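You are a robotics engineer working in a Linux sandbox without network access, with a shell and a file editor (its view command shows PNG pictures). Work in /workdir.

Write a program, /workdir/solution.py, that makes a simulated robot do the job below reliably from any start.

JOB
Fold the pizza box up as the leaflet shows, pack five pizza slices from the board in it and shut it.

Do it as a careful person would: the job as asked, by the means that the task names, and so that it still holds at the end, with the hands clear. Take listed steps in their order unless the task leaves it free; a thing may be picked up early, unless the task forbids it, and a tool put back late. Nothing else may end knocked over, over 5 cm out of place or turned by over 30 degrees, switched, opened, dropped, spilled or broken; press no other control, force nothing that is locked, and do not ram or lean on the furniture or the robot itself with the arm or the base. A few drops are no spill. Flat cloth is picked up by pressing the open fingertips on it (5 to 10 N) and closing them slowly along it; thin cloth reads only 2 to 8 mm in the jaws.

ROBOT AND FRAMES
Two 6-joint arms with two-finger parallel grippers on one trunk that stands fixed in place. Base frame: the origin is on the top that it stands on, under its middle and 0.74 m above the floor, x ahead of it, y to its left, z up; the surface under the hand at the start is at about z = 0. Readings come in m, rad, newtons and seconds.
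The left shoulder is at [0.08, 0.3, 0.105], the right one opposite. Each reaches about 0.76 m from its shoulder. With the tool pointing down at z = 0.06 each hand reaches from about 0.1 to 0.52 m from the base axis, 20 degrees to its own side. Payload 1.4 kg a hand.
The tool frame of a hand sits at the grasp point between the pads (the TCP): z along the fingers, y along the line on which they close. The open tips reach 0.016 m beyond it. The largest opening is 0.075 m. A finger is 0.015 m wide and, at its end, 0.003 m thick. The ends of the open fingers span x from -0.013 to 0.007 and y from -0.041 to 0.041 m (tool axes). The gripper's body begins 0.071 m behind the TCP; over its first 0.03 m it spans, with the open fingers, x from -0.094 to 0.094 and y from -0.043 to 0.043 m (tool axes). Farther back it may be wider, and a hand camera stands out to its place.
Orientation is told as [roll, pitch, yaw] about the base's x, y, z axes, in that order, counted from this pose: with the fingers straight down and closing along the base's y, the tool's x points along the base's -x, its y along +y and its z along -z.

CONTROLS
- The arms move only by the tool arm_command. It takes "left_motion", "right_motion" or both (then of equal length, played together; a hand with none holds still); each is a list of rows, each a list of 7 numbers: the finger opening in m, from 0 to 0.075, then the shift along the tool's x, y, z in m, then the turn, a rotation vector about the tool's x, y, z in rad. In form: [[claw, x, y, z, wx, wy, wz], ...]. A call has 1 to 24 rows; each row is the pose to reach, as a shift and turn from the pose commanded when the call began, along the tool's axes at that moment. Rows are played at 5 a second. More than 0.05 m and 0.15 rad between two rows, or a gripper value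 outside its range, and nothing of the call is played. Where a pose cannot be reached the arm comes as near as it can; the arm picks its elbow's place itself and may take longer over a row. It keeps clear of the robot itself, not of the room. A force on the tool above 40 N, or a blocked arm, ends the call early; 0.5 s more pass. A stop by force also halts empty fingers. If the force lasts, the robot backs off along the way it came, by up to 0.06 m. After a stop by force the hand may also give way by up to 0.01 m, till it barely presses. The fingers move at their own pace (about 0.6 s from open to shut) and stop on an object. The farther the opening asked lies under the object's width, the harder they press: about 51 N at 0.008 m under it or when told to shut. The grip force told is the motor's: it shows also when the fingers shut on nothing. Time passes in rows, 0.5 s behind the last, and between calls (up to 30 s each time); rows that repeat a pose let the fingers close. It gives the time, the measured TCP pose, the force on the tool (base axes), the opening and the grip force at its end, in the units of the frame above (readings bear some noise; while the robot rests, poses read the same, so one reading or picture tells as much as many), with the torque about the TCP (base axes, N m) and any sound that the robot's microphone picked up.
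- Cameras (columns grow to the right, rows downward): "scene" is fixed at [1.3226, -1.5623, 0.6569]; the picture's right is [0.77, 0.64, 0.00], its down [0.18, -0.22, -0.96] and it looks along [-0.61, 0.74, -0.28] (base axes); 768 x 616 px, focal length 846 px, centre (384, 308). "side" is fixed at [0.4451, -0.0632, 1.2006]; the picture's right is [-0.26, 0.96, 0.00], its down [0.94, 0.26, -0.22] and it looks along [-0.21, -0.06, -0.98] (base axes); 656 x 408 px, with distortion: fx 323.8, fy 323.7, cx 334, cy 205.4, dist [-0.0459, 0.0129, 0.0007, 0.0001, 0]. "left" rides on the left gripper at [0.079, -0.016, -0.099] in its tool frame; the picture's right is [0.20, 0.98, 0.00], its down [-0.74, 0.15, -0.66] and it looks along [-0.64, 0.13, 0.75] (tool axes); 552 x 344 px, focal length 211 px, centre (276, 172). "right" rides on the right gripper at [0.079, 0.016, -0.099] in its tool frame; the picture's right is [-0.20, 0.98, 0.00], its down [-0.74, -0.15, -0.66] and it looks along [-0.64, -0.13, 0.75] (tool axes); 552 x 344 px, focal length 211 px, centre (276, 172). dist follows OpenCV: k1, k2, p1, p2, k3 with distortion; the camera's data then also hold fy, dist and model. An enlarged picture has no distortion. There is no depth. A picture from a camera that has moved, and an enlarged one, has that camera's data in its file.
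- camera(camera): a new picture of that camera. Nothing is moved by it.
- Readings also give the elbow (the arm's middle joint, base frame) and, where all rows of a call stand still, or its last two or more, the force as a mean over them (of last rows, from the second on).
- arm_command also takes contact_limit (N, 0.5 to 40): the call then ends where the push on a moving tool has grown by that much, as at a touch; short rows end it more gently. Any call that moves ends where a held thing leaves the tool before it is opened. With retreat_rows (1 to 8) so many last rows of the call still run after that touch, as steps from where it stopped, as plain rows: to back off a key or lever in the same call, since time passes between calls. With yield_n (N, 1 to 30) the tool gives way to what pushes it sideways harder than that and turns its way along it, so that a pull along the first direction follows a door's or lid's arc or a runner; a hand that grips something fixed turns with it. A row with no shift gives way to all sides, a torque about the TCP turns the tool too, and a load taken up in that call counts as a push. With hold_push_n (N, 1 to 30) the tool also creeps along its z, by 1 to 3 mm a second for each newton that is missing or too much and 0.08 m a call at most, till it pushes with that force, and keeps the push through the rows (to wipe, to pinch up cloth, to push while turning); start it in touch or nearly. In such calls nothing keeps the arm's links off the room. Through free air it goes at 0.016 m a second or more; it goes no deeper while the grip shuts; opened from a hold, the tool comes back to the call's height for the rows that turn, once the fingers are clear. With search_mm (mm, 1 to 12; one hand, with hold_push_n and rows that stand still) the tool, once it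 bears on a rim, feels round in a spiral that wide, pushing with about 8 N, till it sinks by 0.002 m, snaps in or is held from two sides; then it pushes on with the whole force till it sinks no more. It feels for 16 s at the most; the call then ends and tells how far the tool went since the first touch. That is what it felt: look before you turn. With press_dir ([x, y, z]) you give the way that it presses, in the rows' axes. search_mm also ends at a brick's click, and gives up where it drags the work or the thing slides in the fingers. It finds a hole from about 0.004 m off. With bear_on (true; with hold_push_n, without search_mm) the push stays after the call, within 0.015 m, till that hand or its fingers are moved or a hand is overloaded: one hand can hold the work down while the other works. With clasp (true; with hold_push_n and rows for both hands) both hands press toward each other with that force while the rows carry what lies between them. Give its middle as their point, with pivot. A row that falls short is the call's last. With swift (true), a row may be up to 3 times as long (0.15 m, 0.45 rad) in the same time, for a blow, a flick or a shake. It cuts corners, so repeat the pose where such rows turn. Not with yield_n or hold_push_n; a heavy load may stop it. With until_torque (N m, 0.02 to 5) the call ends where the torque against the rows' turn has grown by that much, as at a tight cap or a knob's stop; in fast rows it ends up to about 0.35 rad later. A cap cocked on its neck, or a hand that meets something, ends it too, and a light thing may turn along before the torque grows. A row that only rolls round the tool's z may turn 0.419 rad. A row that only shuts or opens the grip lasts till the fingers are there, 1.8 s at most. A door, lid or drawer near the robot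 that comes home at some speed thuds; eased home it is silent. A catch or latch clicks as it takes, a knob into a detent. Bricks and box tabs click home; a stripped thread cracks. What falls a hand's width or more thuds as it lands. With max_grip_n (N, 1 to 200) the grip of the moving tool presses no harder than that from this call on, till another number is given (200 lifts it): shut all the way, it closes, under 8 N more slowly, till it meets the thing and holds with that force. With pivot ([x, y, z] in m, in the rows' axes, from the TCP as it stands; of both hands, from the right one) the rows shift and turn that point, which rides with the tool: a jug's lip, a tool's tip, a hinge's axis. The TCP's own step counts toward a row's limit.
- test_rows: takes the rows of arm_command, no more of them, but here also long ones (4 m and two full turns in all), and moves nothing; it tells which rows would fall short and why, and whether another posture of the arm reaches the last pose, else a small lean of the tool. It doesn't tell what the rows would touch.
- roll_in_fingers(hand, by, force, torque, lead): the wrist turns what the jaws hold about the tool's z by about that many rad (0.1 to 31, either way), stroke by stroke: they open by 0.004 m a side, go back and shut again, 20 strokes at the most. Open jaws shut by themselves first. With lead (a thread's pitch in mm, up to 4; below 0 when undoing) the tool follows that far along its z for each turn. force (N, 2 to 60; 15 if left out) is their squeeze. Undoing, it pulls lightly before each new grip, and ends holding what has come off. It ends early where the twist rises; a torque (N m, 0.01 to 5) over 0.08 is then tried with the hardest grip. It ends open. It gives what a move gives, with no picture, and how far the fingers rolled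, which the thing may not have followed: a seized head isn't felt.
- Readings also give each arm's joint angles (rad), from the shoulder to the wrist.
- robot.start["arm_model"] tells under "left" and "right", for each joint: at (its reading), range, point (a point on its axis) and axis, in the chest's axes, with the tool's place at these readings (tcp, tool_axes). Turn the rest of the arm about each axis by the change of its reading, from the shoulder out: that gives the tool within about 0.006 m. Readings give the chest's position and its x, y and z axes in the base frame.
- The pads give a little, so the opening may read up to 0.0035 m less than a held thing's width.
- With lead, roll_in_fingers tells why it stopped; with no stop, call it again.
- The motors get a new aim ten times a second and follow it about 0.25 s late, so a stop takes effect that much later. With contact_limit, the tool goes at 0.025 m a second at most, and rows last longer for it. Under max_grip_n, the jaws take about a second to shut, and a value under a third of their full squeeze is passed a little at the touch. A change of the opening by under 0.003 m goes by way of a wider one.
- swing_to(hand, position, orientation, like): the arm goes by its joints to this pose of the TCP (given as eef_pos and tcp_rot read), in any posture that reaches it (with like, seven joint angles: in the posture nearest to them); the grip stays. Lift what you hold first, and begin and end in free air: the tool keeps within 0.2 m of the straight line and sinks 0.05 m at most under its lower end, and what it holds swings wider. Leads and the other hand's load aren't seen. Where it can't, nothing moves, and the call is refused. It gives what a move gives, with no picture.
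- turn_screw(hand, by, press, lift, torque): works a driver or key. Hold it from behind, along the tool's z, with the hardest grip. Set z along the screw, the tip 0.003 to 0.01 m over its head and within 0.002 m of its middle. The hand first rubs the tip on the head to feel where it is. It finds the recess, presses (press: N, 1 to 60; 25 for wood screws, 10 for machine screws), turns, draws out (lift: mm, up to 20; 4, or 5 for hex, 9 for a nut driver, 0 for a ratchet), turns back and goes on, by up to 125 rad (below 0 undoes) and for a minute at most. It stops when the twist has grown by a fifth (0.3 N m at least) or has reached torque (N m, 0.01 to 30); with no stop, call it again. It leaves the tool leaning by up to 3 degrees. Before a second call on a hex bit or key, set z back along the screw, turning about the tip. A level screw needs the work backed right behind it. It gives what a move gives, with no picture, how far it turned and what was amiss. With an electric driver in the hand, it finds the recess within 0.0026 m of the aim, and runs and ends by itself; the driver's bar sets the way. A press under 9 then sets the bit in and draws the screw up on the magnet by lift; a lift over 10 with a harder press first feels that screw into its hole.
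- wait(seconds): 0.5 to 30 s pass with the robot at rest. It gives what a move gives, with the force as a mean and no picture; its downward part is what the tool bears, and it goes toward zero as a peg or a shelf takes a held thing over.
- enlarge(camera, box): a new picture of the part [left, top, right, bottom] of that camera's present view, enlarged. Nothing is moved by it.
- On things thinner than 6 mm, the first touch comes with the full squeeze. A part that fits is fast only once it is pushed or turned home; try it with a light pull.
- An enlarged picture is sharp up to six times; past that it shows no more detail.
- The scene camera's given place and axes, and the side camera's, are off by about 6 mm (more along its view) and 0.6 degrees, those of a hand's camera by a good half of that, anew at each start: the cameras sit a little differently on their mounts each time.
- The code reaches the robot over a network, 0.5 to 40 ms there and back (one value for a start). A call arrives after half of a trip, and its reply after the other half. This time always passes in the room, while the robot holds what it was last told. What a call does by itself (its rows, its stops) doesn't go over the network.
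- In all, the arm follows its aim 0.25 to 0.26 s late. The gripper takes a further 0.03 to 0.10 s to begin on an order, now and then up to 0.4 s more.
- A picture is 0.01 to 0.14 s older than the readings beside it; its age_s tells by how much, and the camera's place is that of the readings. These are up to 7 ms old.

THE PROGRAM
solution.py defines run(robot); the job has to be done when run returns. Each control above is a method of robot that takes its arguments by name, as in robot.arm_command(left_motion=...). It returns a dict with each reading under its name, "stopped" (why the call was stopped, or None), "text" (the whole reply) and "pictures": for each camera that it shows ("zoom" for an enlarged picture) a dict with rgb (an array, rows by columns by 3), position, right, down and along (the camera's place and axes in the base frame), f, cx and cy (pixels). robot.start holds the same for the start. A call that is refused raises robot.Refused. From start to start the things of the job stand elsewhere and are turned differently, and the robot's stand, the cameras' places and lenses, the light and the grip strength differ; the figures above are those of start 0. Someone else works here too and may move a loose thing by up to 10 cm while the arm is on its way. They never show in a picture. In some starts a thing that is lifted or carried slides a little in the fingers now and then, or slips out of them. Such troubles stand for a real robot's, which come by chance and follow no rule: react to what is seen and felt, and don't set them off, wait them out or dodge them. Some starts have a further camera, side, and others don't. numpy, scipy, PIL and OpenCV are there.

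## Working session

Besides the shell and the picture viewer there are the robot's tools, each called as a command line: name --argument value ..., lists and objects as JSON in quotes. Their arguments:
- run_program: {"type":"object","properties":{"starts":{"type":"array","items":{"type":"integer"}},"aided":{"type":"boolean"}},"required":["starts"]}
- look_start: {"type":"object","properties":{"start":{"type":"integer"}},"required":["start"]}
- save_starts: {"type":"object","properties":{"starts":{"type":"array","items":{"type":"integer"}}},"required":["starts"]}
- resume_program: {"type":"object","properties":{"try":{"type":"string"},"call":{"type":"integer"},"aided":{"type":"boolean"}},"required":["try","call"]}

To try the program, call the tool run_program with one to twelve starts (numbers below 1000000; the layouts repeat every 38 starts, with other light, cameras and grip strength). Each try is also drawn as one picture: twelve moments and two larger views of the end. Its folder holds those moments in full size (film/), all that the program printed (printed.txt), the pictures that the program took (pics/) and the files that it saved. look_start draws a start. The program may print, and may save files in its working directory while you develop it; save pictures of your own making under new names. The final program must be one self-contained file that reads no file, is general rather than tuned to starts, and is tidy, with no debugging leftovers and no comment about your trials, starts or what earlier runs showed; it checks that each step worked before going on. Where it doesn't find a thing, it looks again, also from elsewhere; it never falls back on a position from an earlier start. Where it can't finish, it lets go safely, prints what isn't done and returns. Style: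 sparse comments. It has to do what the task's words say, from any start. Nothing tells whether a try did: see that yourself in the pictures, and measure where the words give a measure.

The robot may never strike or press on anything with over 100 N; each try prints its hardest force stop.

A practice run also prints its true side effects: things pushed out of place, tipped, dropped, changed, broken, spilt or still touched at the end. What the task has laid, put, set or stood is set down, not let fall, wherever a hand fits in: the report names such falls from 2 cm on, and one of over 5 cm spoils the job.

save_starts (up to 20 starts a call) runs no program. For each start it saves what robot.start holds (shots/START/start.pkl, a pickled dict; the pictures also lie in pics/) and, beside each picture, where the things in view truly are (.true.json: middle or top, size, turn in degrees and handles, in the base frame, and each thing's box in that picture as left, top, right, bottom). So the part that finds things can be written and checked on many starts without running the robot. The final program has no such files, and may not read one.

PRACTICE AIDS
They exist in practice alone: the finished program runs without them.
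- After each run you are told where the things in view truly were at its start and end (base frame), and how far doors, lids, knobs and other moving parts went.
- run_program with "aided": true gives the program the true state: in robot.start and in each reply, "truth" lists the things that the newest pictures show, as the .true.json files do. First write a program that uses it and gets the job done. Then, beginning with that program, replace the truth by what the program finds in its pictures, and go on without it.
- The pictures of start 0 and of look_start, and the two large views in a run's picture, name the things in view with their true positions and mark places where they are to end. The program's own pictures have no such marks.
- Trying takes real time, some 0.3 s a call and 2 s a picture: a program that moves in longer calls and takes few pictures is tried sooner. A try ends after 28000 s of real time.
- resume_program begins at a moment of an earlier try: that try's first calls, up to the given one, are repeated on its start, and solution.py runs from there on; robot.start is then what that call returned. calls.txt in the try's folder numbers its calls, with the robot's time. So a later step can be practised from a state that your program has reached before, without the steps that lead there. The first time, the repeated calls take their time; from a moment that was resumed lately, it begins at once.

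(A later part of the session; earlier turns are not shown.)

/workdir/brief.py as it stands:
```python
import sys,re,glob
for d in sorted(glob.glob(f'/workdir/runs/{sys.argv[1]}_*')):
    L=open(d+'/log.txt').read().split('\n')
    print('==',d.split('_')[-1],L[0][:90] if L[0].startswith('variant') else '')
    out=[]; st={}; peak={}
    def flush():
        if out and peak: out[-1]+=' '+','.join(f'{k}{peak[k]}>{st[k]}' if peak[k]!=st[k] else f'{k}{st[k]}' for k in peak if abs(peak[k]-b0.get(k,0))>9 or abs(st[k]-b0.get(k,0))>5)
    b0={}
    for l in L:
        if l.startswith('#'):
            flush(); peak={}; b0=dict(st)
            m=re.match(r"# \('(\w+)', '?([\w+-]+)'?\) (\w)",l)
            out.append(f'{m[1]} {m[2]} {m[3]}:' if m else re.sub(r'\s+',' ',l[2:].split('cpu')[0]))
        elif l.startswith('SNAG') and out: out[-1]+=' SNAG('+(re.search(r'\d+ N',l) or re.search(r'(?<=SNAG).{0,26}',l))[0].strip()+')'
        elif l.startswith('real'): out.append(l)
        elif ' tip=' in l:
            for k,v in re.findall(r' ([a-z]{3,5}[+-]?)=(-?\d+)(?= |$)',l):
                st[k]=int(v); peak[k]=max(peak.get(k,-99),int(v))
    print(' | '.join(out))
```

run_program --starts '[1,39,77,115,153,191,229,267]' --aided true

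```text
start 1: the program ran to its end; ended at 711 s after 342 calls; force stops 1, the hardest at 55 N; side effects: none; picture: runs/033_start1/film.png
truly, at the start (base frame, m): pizza box middle [0.298, -0.133, 0.002], turned 91.0 degrees; pizza slice middle [0.358, 0.288, 0.022], turned 102.0 degrees; pizza box inside top [0.297, -0.133, 0.003], turned 91.0 degrees; pizza slice middle [0.39, 0.138, 0.022], turned 103.0 degrees; pizza slice middle [0.227, 0.217, 0.022], turned 104.0 degrees; pizza slice middle [0.241, 0.136, 0.022], turned 97.0 degrees; pizza slice middle [0.377, 0.214, 0.022], turned 99.0 degrees; pizza box left front ear middle [0.405, -0.283, 0.002], turned to -0.0 degrees (shut 90.0, open 0.0); pizza box left side middle [0.3, -0.284, 0.002], turned to 0.0 degrees (shut 90.0, open 0.0); board middle [0.303, 0.199, 0.006], turned 101.0 degrees; pizza box front wall middle [0.402, -0.132, 0.002], turned to -0.0 degrees (shut 90.0, open 0.0); pizza box wall top middle [0.43, -0.132, 0.002], turned to -0.0 degrees (shut 90.0, open 0.0); pizza box inner wall middle [0.457, -0.132, 0.002], turned to -0.0 degrees (shut 90.0, open 0.0); pizza box left back ear middle [0.197, -0.285, 0.002], turned to 0.0 degrees (shut 90.0, open 0.0); pizza box back wall middle [0.195, -0.134, 0.002], turned to -0.0 degrees (shut 90.0, open 0.0); pizza box right front ear middle [0.402, 0.019, 0.002], turned to -0.0 degrees (shut 90.0, open 0.0)
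truly, at the end (base frame, m): pizza box middle [0.301, -0.19, 0.002], turned 165.0 degrees; pizza slice middle [0.358, 0.288, 0.022], turned 102.0 degrees; pizza box inside top [0.301, -0.192, 0.003], turned 165.0 degrees; pizza slice middle [0.39, 0.138, 0.022], turned 103.0 degrees; pizza slice middle [0.227, 0.217, 0.022], turned 104.0 degrees; pizza slice middle [0.241, 0.136, 0.022], turned 97.0 degrees; pizza slice middle [0.377, 0.214, 0.022], turned 99.0 degrees; pizza box left back ear middle [0.381, -0.302, 0.03], turned to 63.5 degrees (shut 90.0, open 0.0); pizza box left side middle [0.427, -0.223, 0.026], turned to 80.8 degrees (shut 90.0, open 0.0); pizza box left front ear middle [0.422, -0.135, 0.03], turned to 73.0 degrees (shut 90.0, open 0.0); pizza box back wall middle [0.275, -0.291, 0.002], turned to -0.0 degrees (shut 90.0, open 0.0); board middle [0.303, 0.199, 0.006], turned 101.0 degrees; pizza box left lid wing middle [0.385, -0.424, 0.002], turned to 0.5 degrees (shut 90.0, open 0.0); pizza box front wall middle [0.327, -0.09, 0.005], turned to 6.9 degrees (shut 90.0, open 0.0); pizza box inner wall middle [0.334, -0.066, 0.038], turned to 0.6 degrees (shut 90.0, open 0.0); pizza box lid middle [0.25, -0.386, 0.002], turned to -0.0 degrees (shut 90.0, open 0.0)
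truly, parts that move: pizza box left front ear turns from 90 (shut) to 0 (open) degrees: -0 at the start, -14.3 to 138.8 on the way, 73 at the end; pizza box left side turns from 90 (shut) to 0 (open) degrees: 0 at the start, 0 to 142.8 on the way, 80.8 at the end; pizza box front wall turns from 90 (shut) to 0 (open) degrees: -0 at the start, -3.1 to 47.1 on the way, 6.9 at the end; pizza box wall top turns from 90 (shut) to 0 (open) degrees: -0 at the start, -0.1 to 157.5 on the way, 81.2 at the end; pizza box inner wall turns from 90 (shut) to 0 (open) degrees: -0 at the start, -2.6 to 12.7 on the way, 0.6 at the end; pizza box left back ear turns from 90 (shut) to 0 (open) degrees: 0 at the start, -14.5 to 124.1 on the way, 63.5 at the end; pizza box back wall turns from 90 (shut) to 0 (open) degrees: -0 at the start, -1 to 1.5 on the way, -0 at the end; pizza box right front ear turns from 90 (shut) to 0 (open) degrees: -0 at the start, -14.9 to 143.9 on the way, 76.1 at the end

start 39: the program ran to its end; ended at 587 s after 291 calls; force stops 0; side effects: pizza box back is still touched; picture: runs/033_start39/film.png
truly, at the start (base frame, m): pizza box middle [0.298, -0.133, 0.002], turned 91.0 degrees; pizza slice middle [0.358, 0.288, 0.022], turned 102.0 degrees; pizza box inside top [0.297, -0.133, 0.003], turned 91.0 degrees; pizza slice middle [0.39, 0.138, 0.022], turned 103.0 degrees; pizza slice middle [0.227, 0.217, 0.022], turned 104.0 degrees; pizza slice middle [0.241, 0.136, 0.022], turned 97.0 degrees; pizza slice middle [0.377, 0.214, 0.022], turned 99.0 degrees; pizza box left front ear middle [0.405, -0.283, 0.002], turned to -0.0 degrees (shut 90.0, open 0.0); pizza box left side middle [0.3, -0.284, 0.002],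 turned to 0.0 degrees (shut 90.0, open 0.0); board middle [0.303, 0.199, 0.006], turned 101.0 degrees; pizza box front wall middle [0.402, -0.132, 0.002], turned to -0.0 degrees (shut 90.0, open 0.0); pizza box wall top middle [0.43, -0.132, 0.002], turned to -0.0 degrees (shut 90.0, open 0.0); pizza box inner wall middle [0.457, -0.132, 0.002], turned to -0.0 degrees (shut 90.0, open 0.0); pizza box left back ear middle [0.197, -0.285, 0.002], turned to 0.0 degrees (shut 90.0, open 0.0); pizza box back wall middle [0.195, -0.134, 0.002], turned to -0.0 degrees (shut 90.0, open 0.0); pizza box right front ear middle [0.402, 0.019, 0.002], turned to -0.0 degrees (shut 90.0, open 0.0)
truly, at the end (base frame, m): pizza box middle [0.28, -0.164, 0.002], turned -172.0 degrees; pizza slice middle [0.358, 0.288, 0.022], turned 102.0 degrees; pizza box inside top [0.28, -0.165, 0.003], turned -172.0 degrees; pizza slice middle [0.39, 0.138, 0.022], turned 103.0 degrees; pizza slice middle [0.227, 0.217, 0.022], turned 104.0 degrees; pizza slice middle [0.241, 0.136, 0.022], turned 97.0 degrees; pizza slice middle [0.377, 0.214, 0.022], turned 99.0 degrees; pizza box left back ear middle [0.399, -0.232, 0.033], turned to 74.5 degrees (shut 90.0, open 0.0); pizza box back wall middle [0.293, -0.267, 0.002], turned to 0.0 degrees (shut 90.0, open 0.0); pizza box inner wall middle [0.263, -0.041, 0.042], turned to 1.4 degrees (shut 90.0, open 0.0); pizza box right front ear middle [0.163, -0.096, 0.033], turned to 76.0 degrees (shut 90.0, open 0.0); pizza box front wall middle [0.266, -0.061, 0.007], turned to 11.9 degrees (shut 90.0, open 0.0); pizza box wall top middle [0.263, -0.038, 0.015], turned to 82.6 degrees (shut 90.0, open 0.0); pizza box left side middle [0.413,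 -0.146, 0.025], turned to 71.6 degrees (shut 90.0, open 0.0); pizza box lid middle [0.306, -0.364, 0.002], turned to -0.0 degrees (shut 90.0, open 0.0); pizza box right side middle [0.147, -0.181, 0.025], turned to 73.1 degrees (shut 90.0, open 0.0)
truly, parts that move: pizza box left front ear turns from 90 (shut) to 0 (open) degrees: -0 at the start, -0.1 to 124.8 on the way, 64.8 at the end; pizza box left side turns from 90 (shut) to 0 (open) degrees: 0 at the start, 0 to 134 on the way, 71.6 at the end; pizza box front wall turns from 90 (shut) to 0 (open) degrees: -0 at the start, -0.4 to 43 on the way, 11.9 at the end; pizza box wall top turns from 90 (shut) to 0 (open) degrees: -0 at the start, -0.3 to 146.4 on the way, 82.6 at the end; pizza box inner wall turns from 90 (shut) to 0 (open) degrees: -0 at the start, -1.4 to 10 on the way, 1.4 at the end; pizza box left back ear turns from 90 (shut) to 0 (open) degrees: 0 at the start, -0.2 to 142.7 on the way, 74.5 at the end; pizza box back wall turns from 90 (shut) to 0 (open) degrees: -0 at the start, -0.2 to 6.1 on the way, 0 at the end; pizza box right front ear turns from 90 (shut) to 0 (open) degrees: -0 at the start, -0.6 to 144 on the way, 76 at the end

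start 77: the program ran to its end; ended at 805 s after 362 calls; force stops 1, the hardest at 53 N; side effects: pizza box back is still touched; picture: runs/033_start77/film.png
truly, at the start (base frame, m): pizza box middle [0.298, -0.133, 0.002], turned 91.0 degrees; pizza slice middle [0.358, 0.288, 0.022], turned 102.0 degrees; pizza box inside top [0.297, -0.133, 0.003], turned 91.0 degrees; pizza slice middle [0.39, 0.138, 0.022], turned 103.0 degrees; pizza slice middle [0.227, 0.217, 0.022], turned 104.0 degrees; pizza slice middle [0.241, 0.136, 0.022], turned 97.0 degrees; pizza slice middle [0.377, 0.214, 0.022], turned 99.0 degrees; pizza box left front ear middle [0.405, -0.283, 0.002], turned to -0.0 degrees (shut 90.0, open 0.0); pizza box left side middle [0.3, -0.284, 0.002], turned to 0.0 degrees (shut 90.0, open 0.0); board middle [0.303, 0.199, 0.006], turned 101.0 degrees; pizza box front wall middle [0.402, -0.132, 0.002], turned to -0.0 degrees (shut 90.0, open 0.0); pizza box wall top middle [0.43, -0.132, 0.002], turned to -0.0 degrees (shut 90.0, open 0.0); pizza box inner wall middle [0.457, -0.132, 0.002], turned to -0.0 degrees (shut 90.0, open 0.0); pizza box left back ear middle [0.197, -0.285, 0.002], turned to 0.0 degrees (shut 90.0, open 0.0); pizza box back wall middle [0.195, -0.134, 0.002], turned to -0.0 degrees (shut 90.0, open 0.0); pizza box right front ear middle [0.402, 0.019, 0.002], turned to -0.0 degrees (shut 90.0, open 0.0)
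truly, at the end (base frame, m): pizza box middle [0.232, -0.139, 0.002], turned -171.0 degrees; pizza slice middle [0.358, 0.289, 0.022], turned 102.0 degrees; pizza box inside top [0.232, -0.141, 0.003], turned -171.0 degrees; pizza slice middle [0.39, 0.138, 0.022], turned 103.0 degrees; pizza slice middle [0.227, 0.217, 0.022], turned 104.0 degrees; pizza slice middle [0.242, 0.136, 0.022], turned 97.0 degrees; pizza slice middle [0.377, 0.214, 0.022], turned 99.0 degrees; pizza box back wall middle [0.249, -0.241, 0.002], turned to 0.0 degrees (shut 90.0, open 0.0); pizza box inner wall middle [0.211, -0.012, 0.041], turned to 1.2 degrees (shut 90.0, open 0.0); pizza box front wall middle [0.215, -0.037, 0.006], turned to 9.9 degrees (shut 90.0, open 0.0); pizza box wall top middle [0.211, -0.013, 0.014], turned to 77.8 degrees (shut 90.0, open 0.0); pizza box lid middle [0.265, -0.338, 0.002], turned to 0.0 degrees (shut 90.0, open 0.0); pizza box right back ear middle [0.142, -0.238, 0.03], turned to 74.1 degrees (shut 90.0, open 0.0); pizza box left back ear middle [0.351, -0.208, 0.03], turned to 63.5 degrees (shut 90.0, open 0.0); pizza box right front ear middle [0.117, -0.074, 0.03], turned to 75.9 degrees (shut 90.0, open 0.0); pizza box left front ear middle [0.319, -0.039, 0.03], turned to 73.7 degrees (shut 90.0, open 0.0)
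truly, parts that move: pizza box left front ear turns from 90 (shut) to 0 (open) degrees: -0 at the start, -17.2 to 140.6 on the way, 73.7 at the end; pizza box left side turns from 90 (shut) to 0 (open) degrees: 0 at the start, 0 to 143.9 on the way, 80.6 at the end; pizza box front wall turns from 90 (shut) to 0 (open) degrees: -0 at the start, -2.8 to 42.2 on the way, 9.9 at the end; pizza box wall top turns from 90 (shut) to 0 (open) degrees: -0 at the start, -0.2 to 154.9 on the way, 77.8 at the end; pizza box inner wall turns from 90 (shut) to 0 (open) degrees: -0 at the start, -0.7 to 11.9 on the way, 1.2 at the end; pizza box left back ear turns from 90 (shut) to 0 (open) degrees: 0 at the start, -17.5 to 124.3 on the way, 63.5 at the end; pizza box back wall turns from 90 (shut) to 0 (open) degrees: -0 at the start, -0.8 to 11.9 on the way, 0 at the end; pizza box right front ear turns from 90 (shut) to 0 (open) degrees: -0 at the start, -15.3 to 144 on the way, 75.9 at the end

start 115: the program ran to its end; ended at 474 s after 246 calls; force stops 3, the hardest at 48 N; side effects: none; picture: runs/033_start115/film.png
truly, at the start (base frame, m): pizza box middle [0.298, -0.133, 0.002], turned 91.0 degrees; pizza slice middle [0.358, 0.288, 0.022], turned 102.0 degrees; pizza box inside top [0.297, -0.133, 0.003], turned 91.0 degrees; pizza slice middle [0.39, 0.138, 0.022], turned 103.0 degrees; pizza slice middle [0.227, 0.217, 0.022], turned 104.0 degrees; pizza slice middle [0.241, 0.136, 0.022], turned 97.0 degrees; pizza slice middle [0.377, 0.214, 0.022], turned 99.0 degrees; pizza box left front ear middle [0.405, -0.283, 0.002], turned to -0.0 degrees (shut 90.0, open 0.0); pizza box left side middle [0.3, -0.284, 0.002], turned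 to 0.0 degrees (shut 90.0, open 0.0); board middle [0.303, 0.199, 0.006], turned 101.0 degrees; pizza box front wall middle [0.402, -0.132, 0.002], turned to -0.0 degrees (shut 90.0, open 0.0); pizza box wall top middle [0.43, -0.132, 0.002], turned to -0.0 degrees (shut 90.0, open 0.0); pizza box inner wall middle [0.457, -0.132, 0.002], turned to -0.0 degrees (shut 90.0, open 0.0); pizza box left back ear middle [0.197, -0.285, 0.002], turned to 0.0 degrees (shut 90.0, open 0.0); pizza box back wall middle [0.195, -0.134, 0.002], turned to -0.0 degrees (shut 90.0, open 0.0); pizza box right front ear middle [0.402, 0.019, 0.002], turned to -0.0 degrees (shut 90.0, open 0.0)
truly, at the end (base frame, m): pizza box middle [0.318, -0.245, 0.002], turned 24.0 degrees; pizza slice middle [0.358, 0.298, 0.022], turned 101.0 degrees; pizza box inside top [0.317, -0.244, 0.003], turned 24.0 degrees; pizza slice middle [0.388, 0.147, 0.022], turned 102.0 degrees; pizza slice middle [0.226, 0.228, 0.022], turned 104.0 degrees; pizza slice middle [0.239, 0.147, 0.022], turned 97.0 degrees; pizza slice middle [0.376, 0.223, 0.022], turned 98.0 degrees; pizza box left back ear middle [0.185, -0.209, 0.03], turned to 64.1 degrees (shut 90.0, open 0.0); pizza box inner wall middle [0.355, -0.328, 0.062], turned to 49.6 degrees (shut 90.0, open 0.0); pizza box back wall middle [0.276, -0.151, 0.002], turned to -0.0 degrees (shut 90.0, open 0.0); pizza box wall top middle [0.362, -0.345, 0.044], turned to 41.1 degrees (shut 90.0, open 0.0); pizza box left front ear middle [0.257, -0.361, 0.031], turned to 79.7 degrees (shut 90.0, open 0.0); pizza box front wall middle [0.356, -0.332, 0.021], turned to 51.9 degrees (shut 90.0, open 0.0); pizza box lid middle [0.236, -0.061, 0.002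], turned to 0.0 degrees (shut 90.0, open 0.0); pizza box left lid wing middle [0.106, -0.115, 0.002], turned to 0.5 degrees (shut 90.0, open 0.0); pizza box left side middle [0.199, -0.299, 0.026], turned to 80.0 degrees (shut 90.0, open 0.0)
truly, parts that move: pizza box left front ear turns from 90 (shut) to 0 (open) degrees: -0 at the start, -14.4 to 144.1 on the way, 79.7 at the end; pizza box left side turns from 90 (shut) to 0 (open) degrees: 0 at the start, 0 to 142.8 on the way, 80 at the end; pizza box front wall turns from 90 (shut) to 0 (open) degrees: -0 at the start, -0.8 to 91.8 on the way, 51.9 at the end; pizza box wall top turns from 90 (shut) to 0 (open) degrees: -0 at the start, -0 to 92 on the way, 41.1 at the end; pizza box inner wall turns from 90 (shut) to 0 (open) degrees: -0 at the start, -1 to 90.7 on the way, 49.6 at the end; pizza box left back ear turns from 90 (shut) to 0 (open) degrees: 0 at the start, -14.6 to 124.2 on the way, 64.1 at the end; pizza box back wall turns from 90 (shut) to 0 (open) degrees: -0 at the start, -0.7 to 2 on the way, -0 at the end; pizza box right front ear turns from 90 (shut) to 0 (open) degrees: -0 at the start, -18 to 143.7 on the way, 89.5 at the end

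start 153: the program ran to its end; ended at 648 s after 308 calls; force stops 1, the hardest at 47 N; side effects: pizza box back is still touched; picture: runs/033_start153/film.png
truly, at the start (base frame, m): pizza box middle [0.298, -0.133, 0.002], turned 91.0 degrees; pizza slice middle [0.358, 0.288, 0.022], turned 102.0 degrees; pizza box inside top [0.297, -0.133, 0.003], turned 91.0 degrees; pizza slice middle [0.39, 0.138, 0.022], turned 103.0 degrees; pizza slice middle [0.227, 0.217, 0.022], turned 104.0 degrees; pizza slice middle [0.241, 0.136, 0.022], turned 97.0 degrees; pizza slice middle [0.377, 0.214, 0.022], turned 99.0 degrees; pizza box left front ear middle [0.405, -0.283, 0.002], turned to -0.0 degrees (shut 90.0, open 0.0); pizza box left side middle [0.3, -0.284, 0.002], turned to 0.0 degrees (shut 90.0, open 0.0); board middle [0.303, 0.199, 0.006], turned 101.0 degrees; pizza box front wall middle [0.402, -0.132, 0.002], turned to -0.0 degrees (shut 90.0, open 0.0); pizza box wall top middle [0.43, -0.132, 0.002], turned to -0.0 degrees (shut 90.0, open 0.0); pizza box inner wall middle [0.457, -0.132, 0.002], turned to -0.0 degrees (shut 90.0, open 0.0); pizza box left back ear middle [0.197, -0.285, 0.002], turned to 0.0 degrees (shut 90.0, open 0.0); pizza box back wall middle [0.195, -0.134, 0.002], turned to -0.0 degrees (shut 90.0, open 0.0); pizza box right front ear middle [0.402, 0.019, 0.002], turned to -0.0 degrees (shut 90.0, open 0.0)
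truly, at the end (base frame, m): pizza box middle [0.231, -0.158, 0.002], turned -170.0 degrees; pizza slice middle [0.358, 0.288, 0.022], turned 102.0 degrees; pizza box inside top [0.231, -0.16, 0.003], turned -170.0 degrees; pizza slice middle [0.39, 0.138, 0.022], turned 103.0 degrees; pizza slice middle [0.227, 0.217, 0.022], turned 104.0 degrees; pizza slice middle [0.241, 0.136, 0.022], turned 97.0 degrees; pizza slice middle [0.377, 0.214, 0.022], turned 99.0 degrees; pizza box back wall middle [0.249, -0.261, 0.002], turned to 0.0 degrees (shut 90.0, open 0.0); pizza box inner wall middle [0.207, -0.024, 0.041], turned to 0.9 degrees (shut 90.0, open 0.0); pizza box front wall middle [0.213, -0.057, 0.006], turned to 11.3 degrees (shut 90.0, open 0.0); pizza box wall top middle [0.209, -0.032, 0.015], turned to 61.4 degrees (shut 90.0, open 0.0); pizza box lid middle [0.266, -0.358, 0.002], turned to 0.0 degrees (shut 90.0, open 0.0); pizza box left back ear middle [0.348, -0.222, 0.03], turned to 74.8 degrees (shut 90.0, open 0.0); pizza box right back ear middle [0.143, -0.258, 0.03], turned to 75.3 degrees (shut 90.0, open 0.0); pizza box right front ear middle [0.116, -0.094, 0.03], turned to 75.7 degrees (shut 90.0, open 0.0); pizza box left front ear middle [0.319, -0.053, 0.03], turned to 64.2 degrees (shut 90.0, open 0.0)
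truly, parts that move: pizza box left front ear turns from 90 (shut) to 0 (open) degrees: -0 at the start, -15.1 to 124.6 on the way, 64.2 at the end; pizza box left side turns from 90 (shut) to 0 (open) degrees: 0 at the start, 0 to 143.1 on the way, 80.3 at the end; pizza box front wall turns from 90 (shut) to 0 (open) degrees: -0 at the start, -2.1 to 41.2 on the way, 11.3 at the end; pizza box wall top turns from 90 (shut) to 0 (open) degrees: -0 at the start, -0.2 to 122.9 on the way, 61.4 at the end; pizza box inner wall turns from 90 (shut) to 0 (open) degrees: -0 at the start, -1.2 to 10.8 on the way, 0.9 at the end; pizza box left back ear turns from 90 (shut) to 0 (open) degrees: 0 at the start, -15.3 to 142.8 on the way, 74.8 at the end; pizza box back wall turns from 90 (shut) to 0 (open) degrees: -0 at the start, -0.3 to 0.6 on the way, 0 at the end; pizza box right front ear turns from 90 (shut) to 0 (open) degrees: -0 at the start, -18.1 to 144.2 on the way, 75.7 at the end

start 191: the program ran to its end; ended at 373 s after 165 calls; force stops 0; side effects: none; picture: runs/033_start191/film.png
truly, at the start (base frame, m): pizza box middle [0.298, -0.133, 0.002], turned 91.0 degrees; pizza slice middle [0.358, 0.288, 0.022], turned 102.0 degrees; pizza box inside top [0.297, -0.133, 0.003], turned 91.0 degrees; pizza slice middle [0.39, 0.138, 0.022], turned 103.0 degrees; pizza slice middle [0.227, 0.217, 0.022], turned 104.0 degrees; pizza slice middle [0.241, 0.136, 0.022], turned 97.0 degrees; pizza slice middle [0.377, 0.214, 0.022], turned 99.0 degrees; pizza box left front ear middle [0.405, -0.283, 0.002], turned to -0.0 degrees (shut 90.0, open 0.0); pizza box left side middle [0.3, -0.284, 0.002], turned to 0.0 degrees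 (shut 90.0, open 0.0); board middle [0.303, 0.199, 0.006], turned 101.0 degrees; pizza box front wall middle [0.402, -0.132, 0.002], turned to -0.0 degrees (shut 90.0, open 0.0); pizza box wall top middle [0.43, -0.132, 0.002], turned to -0.0 degrees (shut 90.0, open 0.0); pizza box inner wall middle [0.457, -0.132, 0.002], turned to -0.0 degrees (shut 90.0, open 0.0); pizza box left back ear middle [0.197, -0.285, 0.002], turned to 0.0 degrees (shut 90.0, open 0.0); pizza box back wall middle [0.195, -0.134, 0.002], turned to -0.0 degrees (shut 90.0, open 0.0); pizza box right front ear middle [0.402, 0.019, 0.002], turned to -0.0 degrees (shut 90.0, open 0.0)
truly, at the end (base frame, m): pizza box middle [0.294, -0.122, 0.002], turned 93.0 degrees; pizza slice middle [0.358, 0.288, 0.022], turned 102.0 degrees; pizza box inside top [0.292, -0.122, 0.003], turned 93.0 degrees; pizza slice middle [0.39, 0.138, 0.022], turned 103.0 degrees; pizza slice middle [0.227, 0.217, 0.022], turned 104.0 degrees; pizza slice middle [0.241, 0.136, 0.022], turned 97.0 degrees; pizza slice middle [0.377, 0.214, 0.022], turned 99.0 degrees; pizza box right front ear middle [0.371, -0.009, 0.034], turned to 76.1 degrees (shut 90.0, open 0.0); pizza box lid middle [0.092, -0.132, 0.002], turned to 0.1 degrees (shut 90.0, open 0.0); pizza box right lid wing middle [0.082, 0.009, 0.002], turned to 0.8 degrees (shut 90.0, open 0.0); pizza box right back ear middle [0.207, -0.016, 0.034], turned to 76.3 degrees (shut 90.0, open 0.0); pizza box right side middle [0.287, 0.013, 0.025], turned to 69.8 degrees (shut 90.0, open 0.0); pizza box front wall middle [0.398, -0.116, 0.002], turned to 0.0 degrees (shut 90.0, open 0.0); pizza box wall top middle [0.426, -0.115, 0.002], turned to 0.3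 degrees (shut 90.0, open 0.0); pizza box back wall middle [0.191, -0.127, 0.002], turned to -0.1 degrees (shut 90.0, open 0.0); pizza box inner wall middle [0.453, -0.114, 0.002], turned to 0.7 degrees (shut 90.0, open 0.0)
truly, parts that move: pizza box left front ear turns from 90 (shut) to 0 (open) degrees: -0 at the start, -0.1 to 0.2 on the way, -0.1 at the end; pizza box left side turns from 90 (shut) to 0 (open) degrees: 0 at the start, 0 to 133.9 on the way, 74.8 at the end; pizza box front wall turns from 90 (shut) to 0 (open) degrees: -0 at the start, -1.5 to 0.4 on the way, 0 at the end; pizza box wall top turns from 90 (shut) to 0 (open) degrees: -0 at the start, -0.4 to 0.4 on the way, 0.3 at the end; pizza box inner wall turns from 90 (shut) to 0 (open) degrees: -0 at the start, -0 to 0.8 on the way, 0.7 at the end; pizza box left back ear turns from 90 (shut) to 0 (open) degrees: 0 at the start, 0 to 0.1 on the way, -0 at the end; pizza box back wall turns from 90 (shut) to 0 (open) degrees: -0 at the start, -0.1 to 0.4 on the way, -0.1 at the end; pizza box right front ear turns from 90 (shut) to 0 (open) degrees: -0 at the start, -1.9 to 144.2 on the way, 76.1 at the end

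start 229: the program ran to its end; ended at 598 s after 293 calls; force stops 0; side effects: pizza box back is still touched; picture: runs/033_start229/film.png
truly, at the start (base frame, m): pizza box middle [0.298, -0.133, 0.002], turned 91.0 degrees; pizza slice middle [0.358, 0.288, 0.022], turned 102.0 degrees; pizza box inside top [0.297, -0.133, 0.003], turned 91.0 degrees; pizza slice middle [0.39, 0.138, 0.022], turned 103.0 degrees; pizza slice middle [0.227, 0.217, 0.022], turned 104.0 degrees; pizza slice middle [0.241, 0.136, 0.022], turned 97.0 degrees; pizza slice middle [0.377, 0.214, 0.022], turned 99.0 degrees; pizza box left front ear middle [0.405, -0.283, 0.002], turned to -0.0 degrees (shut 90.0, open 0.0); pizza box left side middle [0.3, -0.284, 0.002], turned to 0.0 degrees (shut 90.0, open 0.0); board middle [0.303, 0.199, 0.006], turned 101.0 degrees; pizza box front wall middle [0.402, -0.132, 0.002], turned to -0.0 degrees (shut 90.0, open 0.0); pizza box wall top middle [0.43, -0.132, 0.002], turned to -0.0 degrees (shut 90.0, open 0.0); pizza box inner wall middle [0.457, -0.132, 0.002], turned to -0.0 degrees (shut 90.0, open 0.0); pizza box left back ear middle [0.197, -0.285, 0.002], turned to 0.0 degrees (shut 90.0, open 0.0); pizza box back wall middle [0.195, -0.134, 0.002], turned to -0.0 degrees (shut 90.0, open 0.0); pizza box right front ear middle [0.402, 0.019, 0.002], turned to -0.0 degrees (shut 90.0, open 0.0)
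truly, at the end (base frame, m): pizza box middle [0.283, -0.133, 0.002], turned -175.0 degrees; pizza slice middle [0.358, 0.288, 0.022], turned 102.0 degrees; pizza box inside top [0.283, -0.134, 0.003], turned -175.0 degrees; pizza slice middle [0.39, 0.138, 0.022], turned 103.0 degrees; pizza slice middle [0.227, 0.217, 0.022], turned 104.0 degrees; pizza slice middle [0.274, 0.116, 0.022], turned 97.0 degrees; pizza slice middle [0.377, 0.214, 0.022], turned 99.0 degrees; pizza box right back ear middle [0.18, -0.225, 0.034], turned to 75.1 degrees (shut 90.0, open 0.0); pizza box back wall middle [0.292, -0.236, 0.002], turned to 0.0 degrees (shut 90.0, open 0.0); pizza box inner wall middle [0.273, -0.014, 0.043], turned to 1.3 degrees (shut 90.0, open 0.0); pizza box front wall middle [0.274, -0.03, 0.007], turned to 13.3 degrees (shut 90.0, open 0.0); pizza box right front ear middle [0.167, -0.06, 0.035], turned to 75.8 degrees (shut 90.0, open 0.0); pizza box wall top middle [0.272, -0.007, 0.016], turned to 89.9 degrees (shut 90.0, open 0.0); pizza box lid middle [0.3, -0.334, 0.002], turned to 0.0 degrees (shut 90.0, open 0.0); pizza box right side middle [0.148, -0.144, 0.024], turned to 68.6 degrees (shut 90.0, open 0.0); pizza box right lid wing middle [0.16, -0.349, 0.002], turned to 0.7 degrees (shut 90.0, open 0.0)
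truly, parts that move: pizza box left front ear turns from 90 (shut) to 0 (open) degrees: -0 at the start, -0.6 to 124 on the way, 64.7 at the end; pizza box left side turns from 90 (shut) to 0 (open) degrees: 0 at the start, 0 to 133.8 on the way, 69.6 at the end; pizza box front wall turns from 90 (shut) to 0 (open) degrees: -0 at the start, -1.6 to 44.1 on the way, 13.3 at the end; pizza box wall top turns from 90 (shut) to 0 (open) degrees: -0 at the start, -0.2 to 157.6 on the way, 89.9 at the end; pizza box inner wall turns from 90 (shut) to 0 (open) degrees: -0 at the start, -1 to 14.5 on the way, 1.3 at the end; pizza box left back ear turns from 90 (shut) to 0 (open) degrees: 0 at the start, 0 to 143.7 on the way, 74.7 at the end; pizza box back wall turns from 90 (shut) to 0 (open) degrees: -0 at the start, -0.4 to 0.4 on the way, 0 at the end; pizza box right front ear turns from 90 (shut) to 0 (open) degrees: -0 at the start, -6.2 to 143.6 on the way, 75.8 at the end

start 267: the program crashed; ended at 83 s after 29 calls; force stops 0; side effects: none; picture: runs/033_start267/film.png
truly, at the start (base frame, m): pizza box middle [0.298, -0.133, 0.002], turned 91.0 degrees; pizza slice middle [0.358, 0.288, 0.022], turned 102.0 degrees; pizza box inside top [0.297, -0.133, 0.003], turned 91.0 degrees; pizza slice middle [0.39, 0.138, 0.022], turned 103.0 degrees; pizza slice middle [0.227, 0.217, 0.022], turned 104.0 degrees; pizza slice middle [0.241, 0.136, 0.022], turned 97.0 degrees; pizza slice middle [0.377, 0.214, 0.022], turned 99.0 degrees; pizza box left front ear middle [0.405, -0.283, 0.002], turned to -0.0 degrees (shut 90.0, open 0.0); pizza box left side middle [0.3, -0.284, 0.002], turned to 0.0 degrees (shut 90.0, open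 0.0); board middle [0.303, 0.199, 0.006], turned 101.0 degrees; pizza box front wall middle [0.402, -0.132, 0.002], turned to -0.0 degrees (shut 90.0, open 0.0); pizza box wall top middle [0.43, -0.132, 0.002], turned to -0.0 degrees (shut 90.0, open 0.0); pizza box inner wall middle [0.457, -0.132, 0.002], turned to -0.0 degrees (shut 90.0, open 0.0); pizza box left back ear middle [0.197, -0.285, 0.002], turned to 0.0 degrees (shut 90.0, open 0.0); pizza box back wall middle [0.195, -0.134, 0.002], turned to -0.0 degrees (shut 90.0, open 0.0); pizza box right front ear middle [0.402, 0.019, 0.002], turned to -0.0 degrees (shut 90.0, open 0.0)
truly, at the end (base frame, m): pizza box middle [0.298, -0.133, 0.002], turned 91.0 degrees; pizza slice middle [0.358, 0.288, 0.022], turned 102.0 degrees; pizza box inside top [0.297, -0.133, 0.003], turned 91.0 degrees; pizza slice middle [0.39, 0.138, 0.022], turned 103.0 degrees; pizza slice middle [0.227, 0.217, 0.022], turned 104.0 degrees; pizza slice middle [0.241, 0.136, 0.022], turned 97.0 degrees; pizza slice middle [0.377, 0.214, 0.022], turned 99.0 degrees; pizza box front wall middle [0.402, -0.132, 0.002], turned to -0.0 degrees (shut 90.0, open 0.0); pizza box wall top middle [0.43, -0.132, 0.002], turned to -0.0 degrees (shut 90.0, open 0.0); pizza box left side middle [0.3, -0.284, 0.002], turned to 0.0 degrees (shut 90.0, open 0.0); pizza box inner wall middle [0.457, -0.132, 0.002], turned to -0.0 degrees (shut 90.0, open 0.0); pizza box left front ear middle [0.405, -0.283, 0.002], turned to -0.0 degrees (shut 90.0, open 0.0); pizza box right side middle [0.297, 0.018, 0.002], turned to 0.0 degrees (shut 90.0, open 0.0); pizza box back wall middle [0.195, -0.134, 0.002], turned to -0.0 degrees (shut 90.0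, open 0.0); pizza box right front ear middle [0.402, 0.019, 0.002], turned to -0.0 degrees (shut 90.0, open 0.0); pizza box left back ear middle [0.197, -0.285, 0.002], turned to 0.0 degrees (shut 90.0, open 0.0)
truly, parts that move: pizza box left front ear turns from 90 (shut) to 0 (open) degrees: -0 at the start, -0 to -0 on the way, -0 at the end; pizza box left side turns from 90 (shut) to 0 (open) degrees: 0 at the start, 0 to 0 on the way, 0 at the end; pizza box front wall turns from 90 (shut) to 0 (open) degrees: -0 at the start, -0 to -0 on the way, -0 at the end; pizza box wall top turns from 90 (shut) to 0 (open) degrees: -0 at the start, -0 to -0 on the way, -0 at the end; pizza box inner wall turns from 90 (shut) to 0 (open) degrees: -0 at the start, -0 to -0 on the way, -0 at the end; pizza box left back ear turns from 90 (shut) to 0 (open) degrees: 0 at the start, 0 to 0 on the way, 0 at the end; pizza box back wall turns from 90 (shut) to 0 (open) degrees: -0 at the start, -0 to -0 on the way, -0 at the end; pizza box right front ear turns from 90 (shut) to 0 (open) degrees: -0 at the start, -0 to -0 on the way, -0 at the end
Traceback (most recent call last):
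  File "solution.py", line 1845, in run
    work(g, None, 45)
    ~~~~^^^^^^^^^^^^^
  File "solution.py", line 1749, in work
    jobs = [j for j in coming_jobs(true_angles()) if j.name not in SKIP]
                       ~~~~~~~~~~~^^^^^^^^^^^^^^^
  File "solution.py", line 1539, in coming_jobs
    raise_panel(name, 4, [name], 76, *OPT.get('wing', (56, 4)))
    ~~~~~~~~~~~^^^^^^^^^^^^^^^^^^^^^^^^^^^^^^^^^^^^^^^^^^^^^^^^
TypeError: coming_jobs.<locals>.raise_panel() takes from 5 to 6 positional arguments but 7 were given
```

```bash
cd /workdir; python3 brief.py 033 | cut -c1-1500; grep -h -A11 "'lock'" runs/033_start115/log.txt | cut -c1-200 | head -44
```

```text
== start1 variant 3 {'side': (78, 56), 'curl': 60, 'reach': 0.022} /workdir/runs/033_start1
pry side+ r: side+10 | pry side+ r: side+60>33 | pry side+ r: side+124>62 | overfold side+ r: side+143>80 | pry side- r: side-17 | pry side- r: side-66>37 | pry side- r: side-136>88 | drag right [ 323. -149. 33.7]  | overfold side- r: side-143>80 | turn ear+ l: ear+144>76 | turn heel+ l: heel+144>76 | turn heel- r: heel-124>65 | drag right [ 251.8 -166.2 100.3]  | turn ear- r: ear-139>74 | pry inner r: rim11 | pry inner r: rim47>21 | pry inner r: rim63>31 | pry inner r: rim74>35,inner13>0 | pry inner r: rim125>61,side-88 | drag right [ 275.3 -134.9 101.7]  | lift front l: side-81>78,front45>20 | lock front l: front30>24,rim118>94 | lock front l: front27>12,rim134>86,ear+96>77 | lock front l: rim158>88,front24>12,ear+117>76,inner11>0,side+90 | drag right [ 278.3 -273. -77.9]  | lift front r: front47>21,side+82,rim81 | drag right [ 340.4 -179. 74.2]  | overfold side- r: SNAG(55 N) | real 1321 sim 711 cpu 215
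== start115 variant 6 {'lifted': -5, 'curl': 22, 'side': (78, 56)} /workdir/runs/033_start115
pry side+ r: side+22 | pry side+ r: side+90>44 | overfold side+ r: side+144>80 | pry side- r: side-23 | pry side- r: side-76>36 | pry side- r: side-133>87 | drag right [ 318.7 -148. 34.6]  | overfold side- r: side-143>80 | turn ear+ l: ear+144>76 | turn heel- r: heel-124>65 | turn heel+ r: SNAG(no free path) SNAG(2 out of reach) | turn heel+ r: heel+144>76,side-89 | drag right [ 327.9 -264.5 -69.5]  | turn ear- r: side-85>80,ear-144>76 | pry inner r: rim14 | pry inner r: inner11>-1,rim51>24 | lock front r: SNAG(48 N) ear+114,ear-115,front84,inner91,rim92>24,side-92 | lock front r: SNAG(47 N) ear+78,ear-125>123,front92,inner74,rim46>30 | lock front r: SNAG(45 N) | real 871 sim 474 cpu 142
== start153 variant 1 {'side': (78, 56), 'flap': (55, 30, 1)} /workdir/runs/033_start153
pry side+ r: side+13 | pry side+ r: side+67>38 | pry side+ r: side+137>68 | overfold side+ r: side+143>81 | pry side- r: side-22 | pry side- r: side-88>43 | overfold side- r: side-143>80 | turn heel+ l: heel+144>76 | turn ear- r: ear-125>65 | drag right [ 289.8 -179.1 90.9]  | turn heel- r: heel-143>76 | turn ear+ r: ear+144>76 | pry inner r: rim16 | pry inner r: inner10>0,rim54>25 | pry inner r: inner11>1,rim79>37 | pry inner r: rim123>61,ear-78>65,side-90 | drag right [ 264.9 -140.1 96.1]  | lift front l: side-80>74,front41>17 | overfold side- r: SNAG(47 N) front9,side-88 | lift front l: side-80>74,front41>18 | overfold side- r: front10>7,side-92>80 | lock front l: | lock front l:  | lock front l: | real 1214 sim 648 cpu 201
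== start191 variant 2 {'lift': 62, 'flap': (76, 56, 4)} /workdir/runs/033_start191
pry side+ r: side+10 | pry side+ r: side+60>33 | pry side+ r: side+137>69 | pry side- r: side-8 | pry side- r: side-52>28 | pry side- r: side-126>62 | overfold side- r: side-134>75 | turn heel+ l: side+84>70,heel+144>76 | turn ear+ l: ear+144>76,side+86>70 | turn ear- r: SNAG(out of reach) SNAG(2 out of reach) | turn ear- r: SNAG(out of reach) | turn ear- r: SNAG(out of reach) | turn ear- r: SNAG(out of reach) | turn ear- r: SNAG(out of reach) | finish ear- r: SNAG(out of reach) | finish ear- r: SNAG(out of reach) | finish ear- r: SNAG(out of reach) | real 741 sim 373 cpu 169
== start229 variant 0 {} /workdir/runs/033_start229
pry side+ r:  | pry side+ r: side+18 | pry side+ r: side+64>37 | pry side+ r: side+139>72 | pry side- r:  | pry side- r: side-52>25 | pry side- r: side-99>48 | overfold side- r: side-134>75 | turn heel+ l: heel+144>76,side+84>72 | turn ear- r: side-85>81,ear-124>65 | drag right [ 290.9 -181.1 91.3]  | turn heel- r: side-85>75,heel-144>76 | turn ear+ r: ear+144>76,side+85>72 | pry inner r: rim6 | pry inner r: inner14>0,rim40>15 | pry inner r: inner12>0,rim51>22 | pry inner r: inner13>1,rim76>36 | pry inner r: rim131>65,ear-82>65,side-89 | drag right [ 280.9 -126.7 94.1]  | lift front l: side-75>71,front44>19 | lock front l: SNAG(stopped in row 4 (left ha) rim139,front23>0,ear+86,ear-86 | lock front l: ear+112>76,ear-65,front16>12,rim158>88 | lock front l: | real 1103 sim 598 cpu 175
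== start267 variant 7 {'curl': 40, 'back': 8, 'wing': (70, 45, 3)} /workdir/runs/033_start267
real 165 sim 83 cpu 36
== start39 variant 4 {'shove': 4, 'back': 3, 'inside': 0.024, 'flap': (55, 30, 1)} /workdir/runs/033_
pry side+ r: | pry side+ r: side+13 | pry side+ r: side+61>31 | pry side+ r: side+126>62 | overfold side+ r: side+134>75 | pry side- r: side-9 | pry side- r: side-55>28 | pry side- r: side-110>54 | overfold side- r: side-134>75 | turn heel+ l: side+85>75,heel+144>76 | turn ear- r: ear-125>65,side-86>79 | drag right [ 282.4 -186. 90.2]  | turn heel- r: heel-143>76 | turn ear+ r: ear+144>76 | pry inner r: rim7 | pry inner r: inner10>0,rim42>18 | pry inner r: rim59>29 | pry inner r: ear-80>65,rim126>62,side-81 | drag right [ 277.4 -139.5 94.1]  | lift front l: side-75>71,front43>19 | lock front l: rim116>85,ear-78>65,front25 | lock front l: rim119>84,back6 | lock front l: | real 1058 sim 587 cpu 172
== start77 variant 5 {'side': (78, 56), 'reach': 0.032, 'shove': 9} /workdir/runs/033_start77
pry side+ r: side+6 | pry side+ r: side+58>30 | pry side+ r: side+105>52 | overfold side+ r: side+143>80 | pry side- r: side-19 | pry side- r: side-82>41 | drag right [ 309.2 -132. 33. ]  | overfold side- r: side-144>80 | turn ear+ l: ear+144>76 | turn heel+ r: heel+144>76 | turn heel- r: heel-124>65,side-89 | drag right [ 262.9 -205.9 98.8]  | turn ear- r: side-84>81,ear-141>75 | pry inner r: rim10 | pry inner r: rim46>23 | pry inner r: rim64>32 | pry inner r: inner12>2,rim115>56,side-89 | drag right [ 281.5 -210.5 91.9]  | lift front l: side-81,front42>18 | lock front l: rim101>56,front25>10,back12>0,side-90 | drag right [ 303. -262. -136.]   | drag right [ 274. -193.6 92.5]  | lift front l: front42>14 | drag right [ 292.9 -172.5 84.5]  | drag right [ 311.2 -174.5 75.9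]  side+89,side-81 | drag right [ 290.1 -274.3 -73.1]  | lock front r: rim155>80,ear-120>75,side-75 | drag right [ 268. -116.6 99.1]  | overfold side- r: SNAG(53 N) side+80,side-88 | lock front l: | real 1445 sim 805 cpu 267
# ('lock', 'front') right cost 0.0 call 183 t=409 cpu 0.5
  hold l tip=-51,-70,1 w=0 e=0,0,0 F=-1,2,16 g=42 
  r tip=231,-37,19 w=62 e=-0,0,-1 F=0,-1,1 g=0 
  r tip=79,-36,55 w=62 e=0,1,0 F=3,-1,8 g=0 box=313,-246,2 -67 t0 ear+=108 ear-=108 front=69 inner=11 rim=92 side-=85
  r tip=73,-39,42 w=62 e=2,1,-0 F=4,-1,30 g=0 box=313,-246,1 -67 t0 ear+=114 ear-=115 front=76 inner=20 rim=89 side-=92
  r tip=63,-39,40 w=37 e=0,1,0 F=4,-3,30 g=32 front=84 inner=91 rim=24
   stopped: stopped in row 3 (right hand): the force on the tool passed its limit at 48 N (the readings are from after the
   TEXT stops so far: 1, the hardest at 48 N
   TEXT stopped in row 3 (right hand): the force on the tool passed its limit at 48 N (the readings are from after the stop); the commanded pose is now the measured one
SNAG stopped in row 3 (right hand): the force on the tool passed its limit at 48 N (the readings are from after the stop); the commanded pose is now the measured one
   fit 0.52 err [3.5 4.2] 0.6
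# ('lock', 'front') right cost 0.0 call 203 t=435 cpu 0.5
  hold l tip=-111,-59,1 w=0 e=0,0,0 F=0,1,13 g=42 box=313,-246,2 -67 t0 ear+=78 ear-=77 front=45 inner=50 rim=41 side-=80
  r tip=141,-36,66 w=62 e=-0,0,-0 F=-0,0,1 g=0 
  r tip=72,-38,47 w=62 e=2,2,-0 F=2,-2,15 g=0 ear-=125 front=92 inner=53 rim=46 side-=88
  r tip=72,-41,43 w=62 e=2,2,-0 F=4,0,29 g=0 
  r tip=58,-40,41 w=36 e=1,1,-0 F=4,-6,32 g=30 box=312,-246,2 -67 t0 ear-=123 inner=74 rim=30 side-=90
   stopped: stopped in row 3 (right hand): the force on the tool passed its limit at 47 N (the readings are from after the
   TEXT stops so far: 2, the hardest at 48 N
SNAG stopped in row 3 (right hand): the force on the tool passed its limit at 47 N (the readings are from after the stop); the commanded pose is now the measured one
   fit 0.64 err [4.2 3.8] 0.9
# ('lock', 'front') right cost 0.0 call 224 t=454 cpu 0.3
  hold l tip=-113,-59,0 w=0 e=0,0,0 F=1,1,19 g=42 box=314,-246,2 -67 t0 ear+=91 ear-=79 front=51 inner=50 rim=41 side-=80
  r tip=133,-37,67 w=62 e=0,0,-0 F=1,-0,2 g=0 
  r tip=71,-38,47 w=62 e=2,2,-0 F=3,-2,16 g=0 ear-=119 front=92 inner=53 rim=44 side-=86
  r tip=71,-41,43 w=62 e=2,2,-0 F=3,-1,30 g=0 inner=54
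  r tip=58,-40,41 w=36 e=1,1,-0 F=6,-4,32 g=26 ear-=115 inner=79 rim=26 side-=88
   stopped: stopped in row 4 (right hand): the force on the tool passed its limit at 45 N (the readings are from after the
   TEXT stops so far: 3, the hardest at 48 N
   TEXT stopped in row 4 (right hand): the force on the tool passed its limit at 45 N (the readings are from after the stop); the commanded pose is now the measured one
SNAG stopped in row 4 (right hand): the force on the tool passed its limit at 45 N (the readings are from after the stop); the commanded pose is now the measured one
   fit 0.61 err [3.8 3.9] 0.6
real 871 sim 474 cpu 142
```

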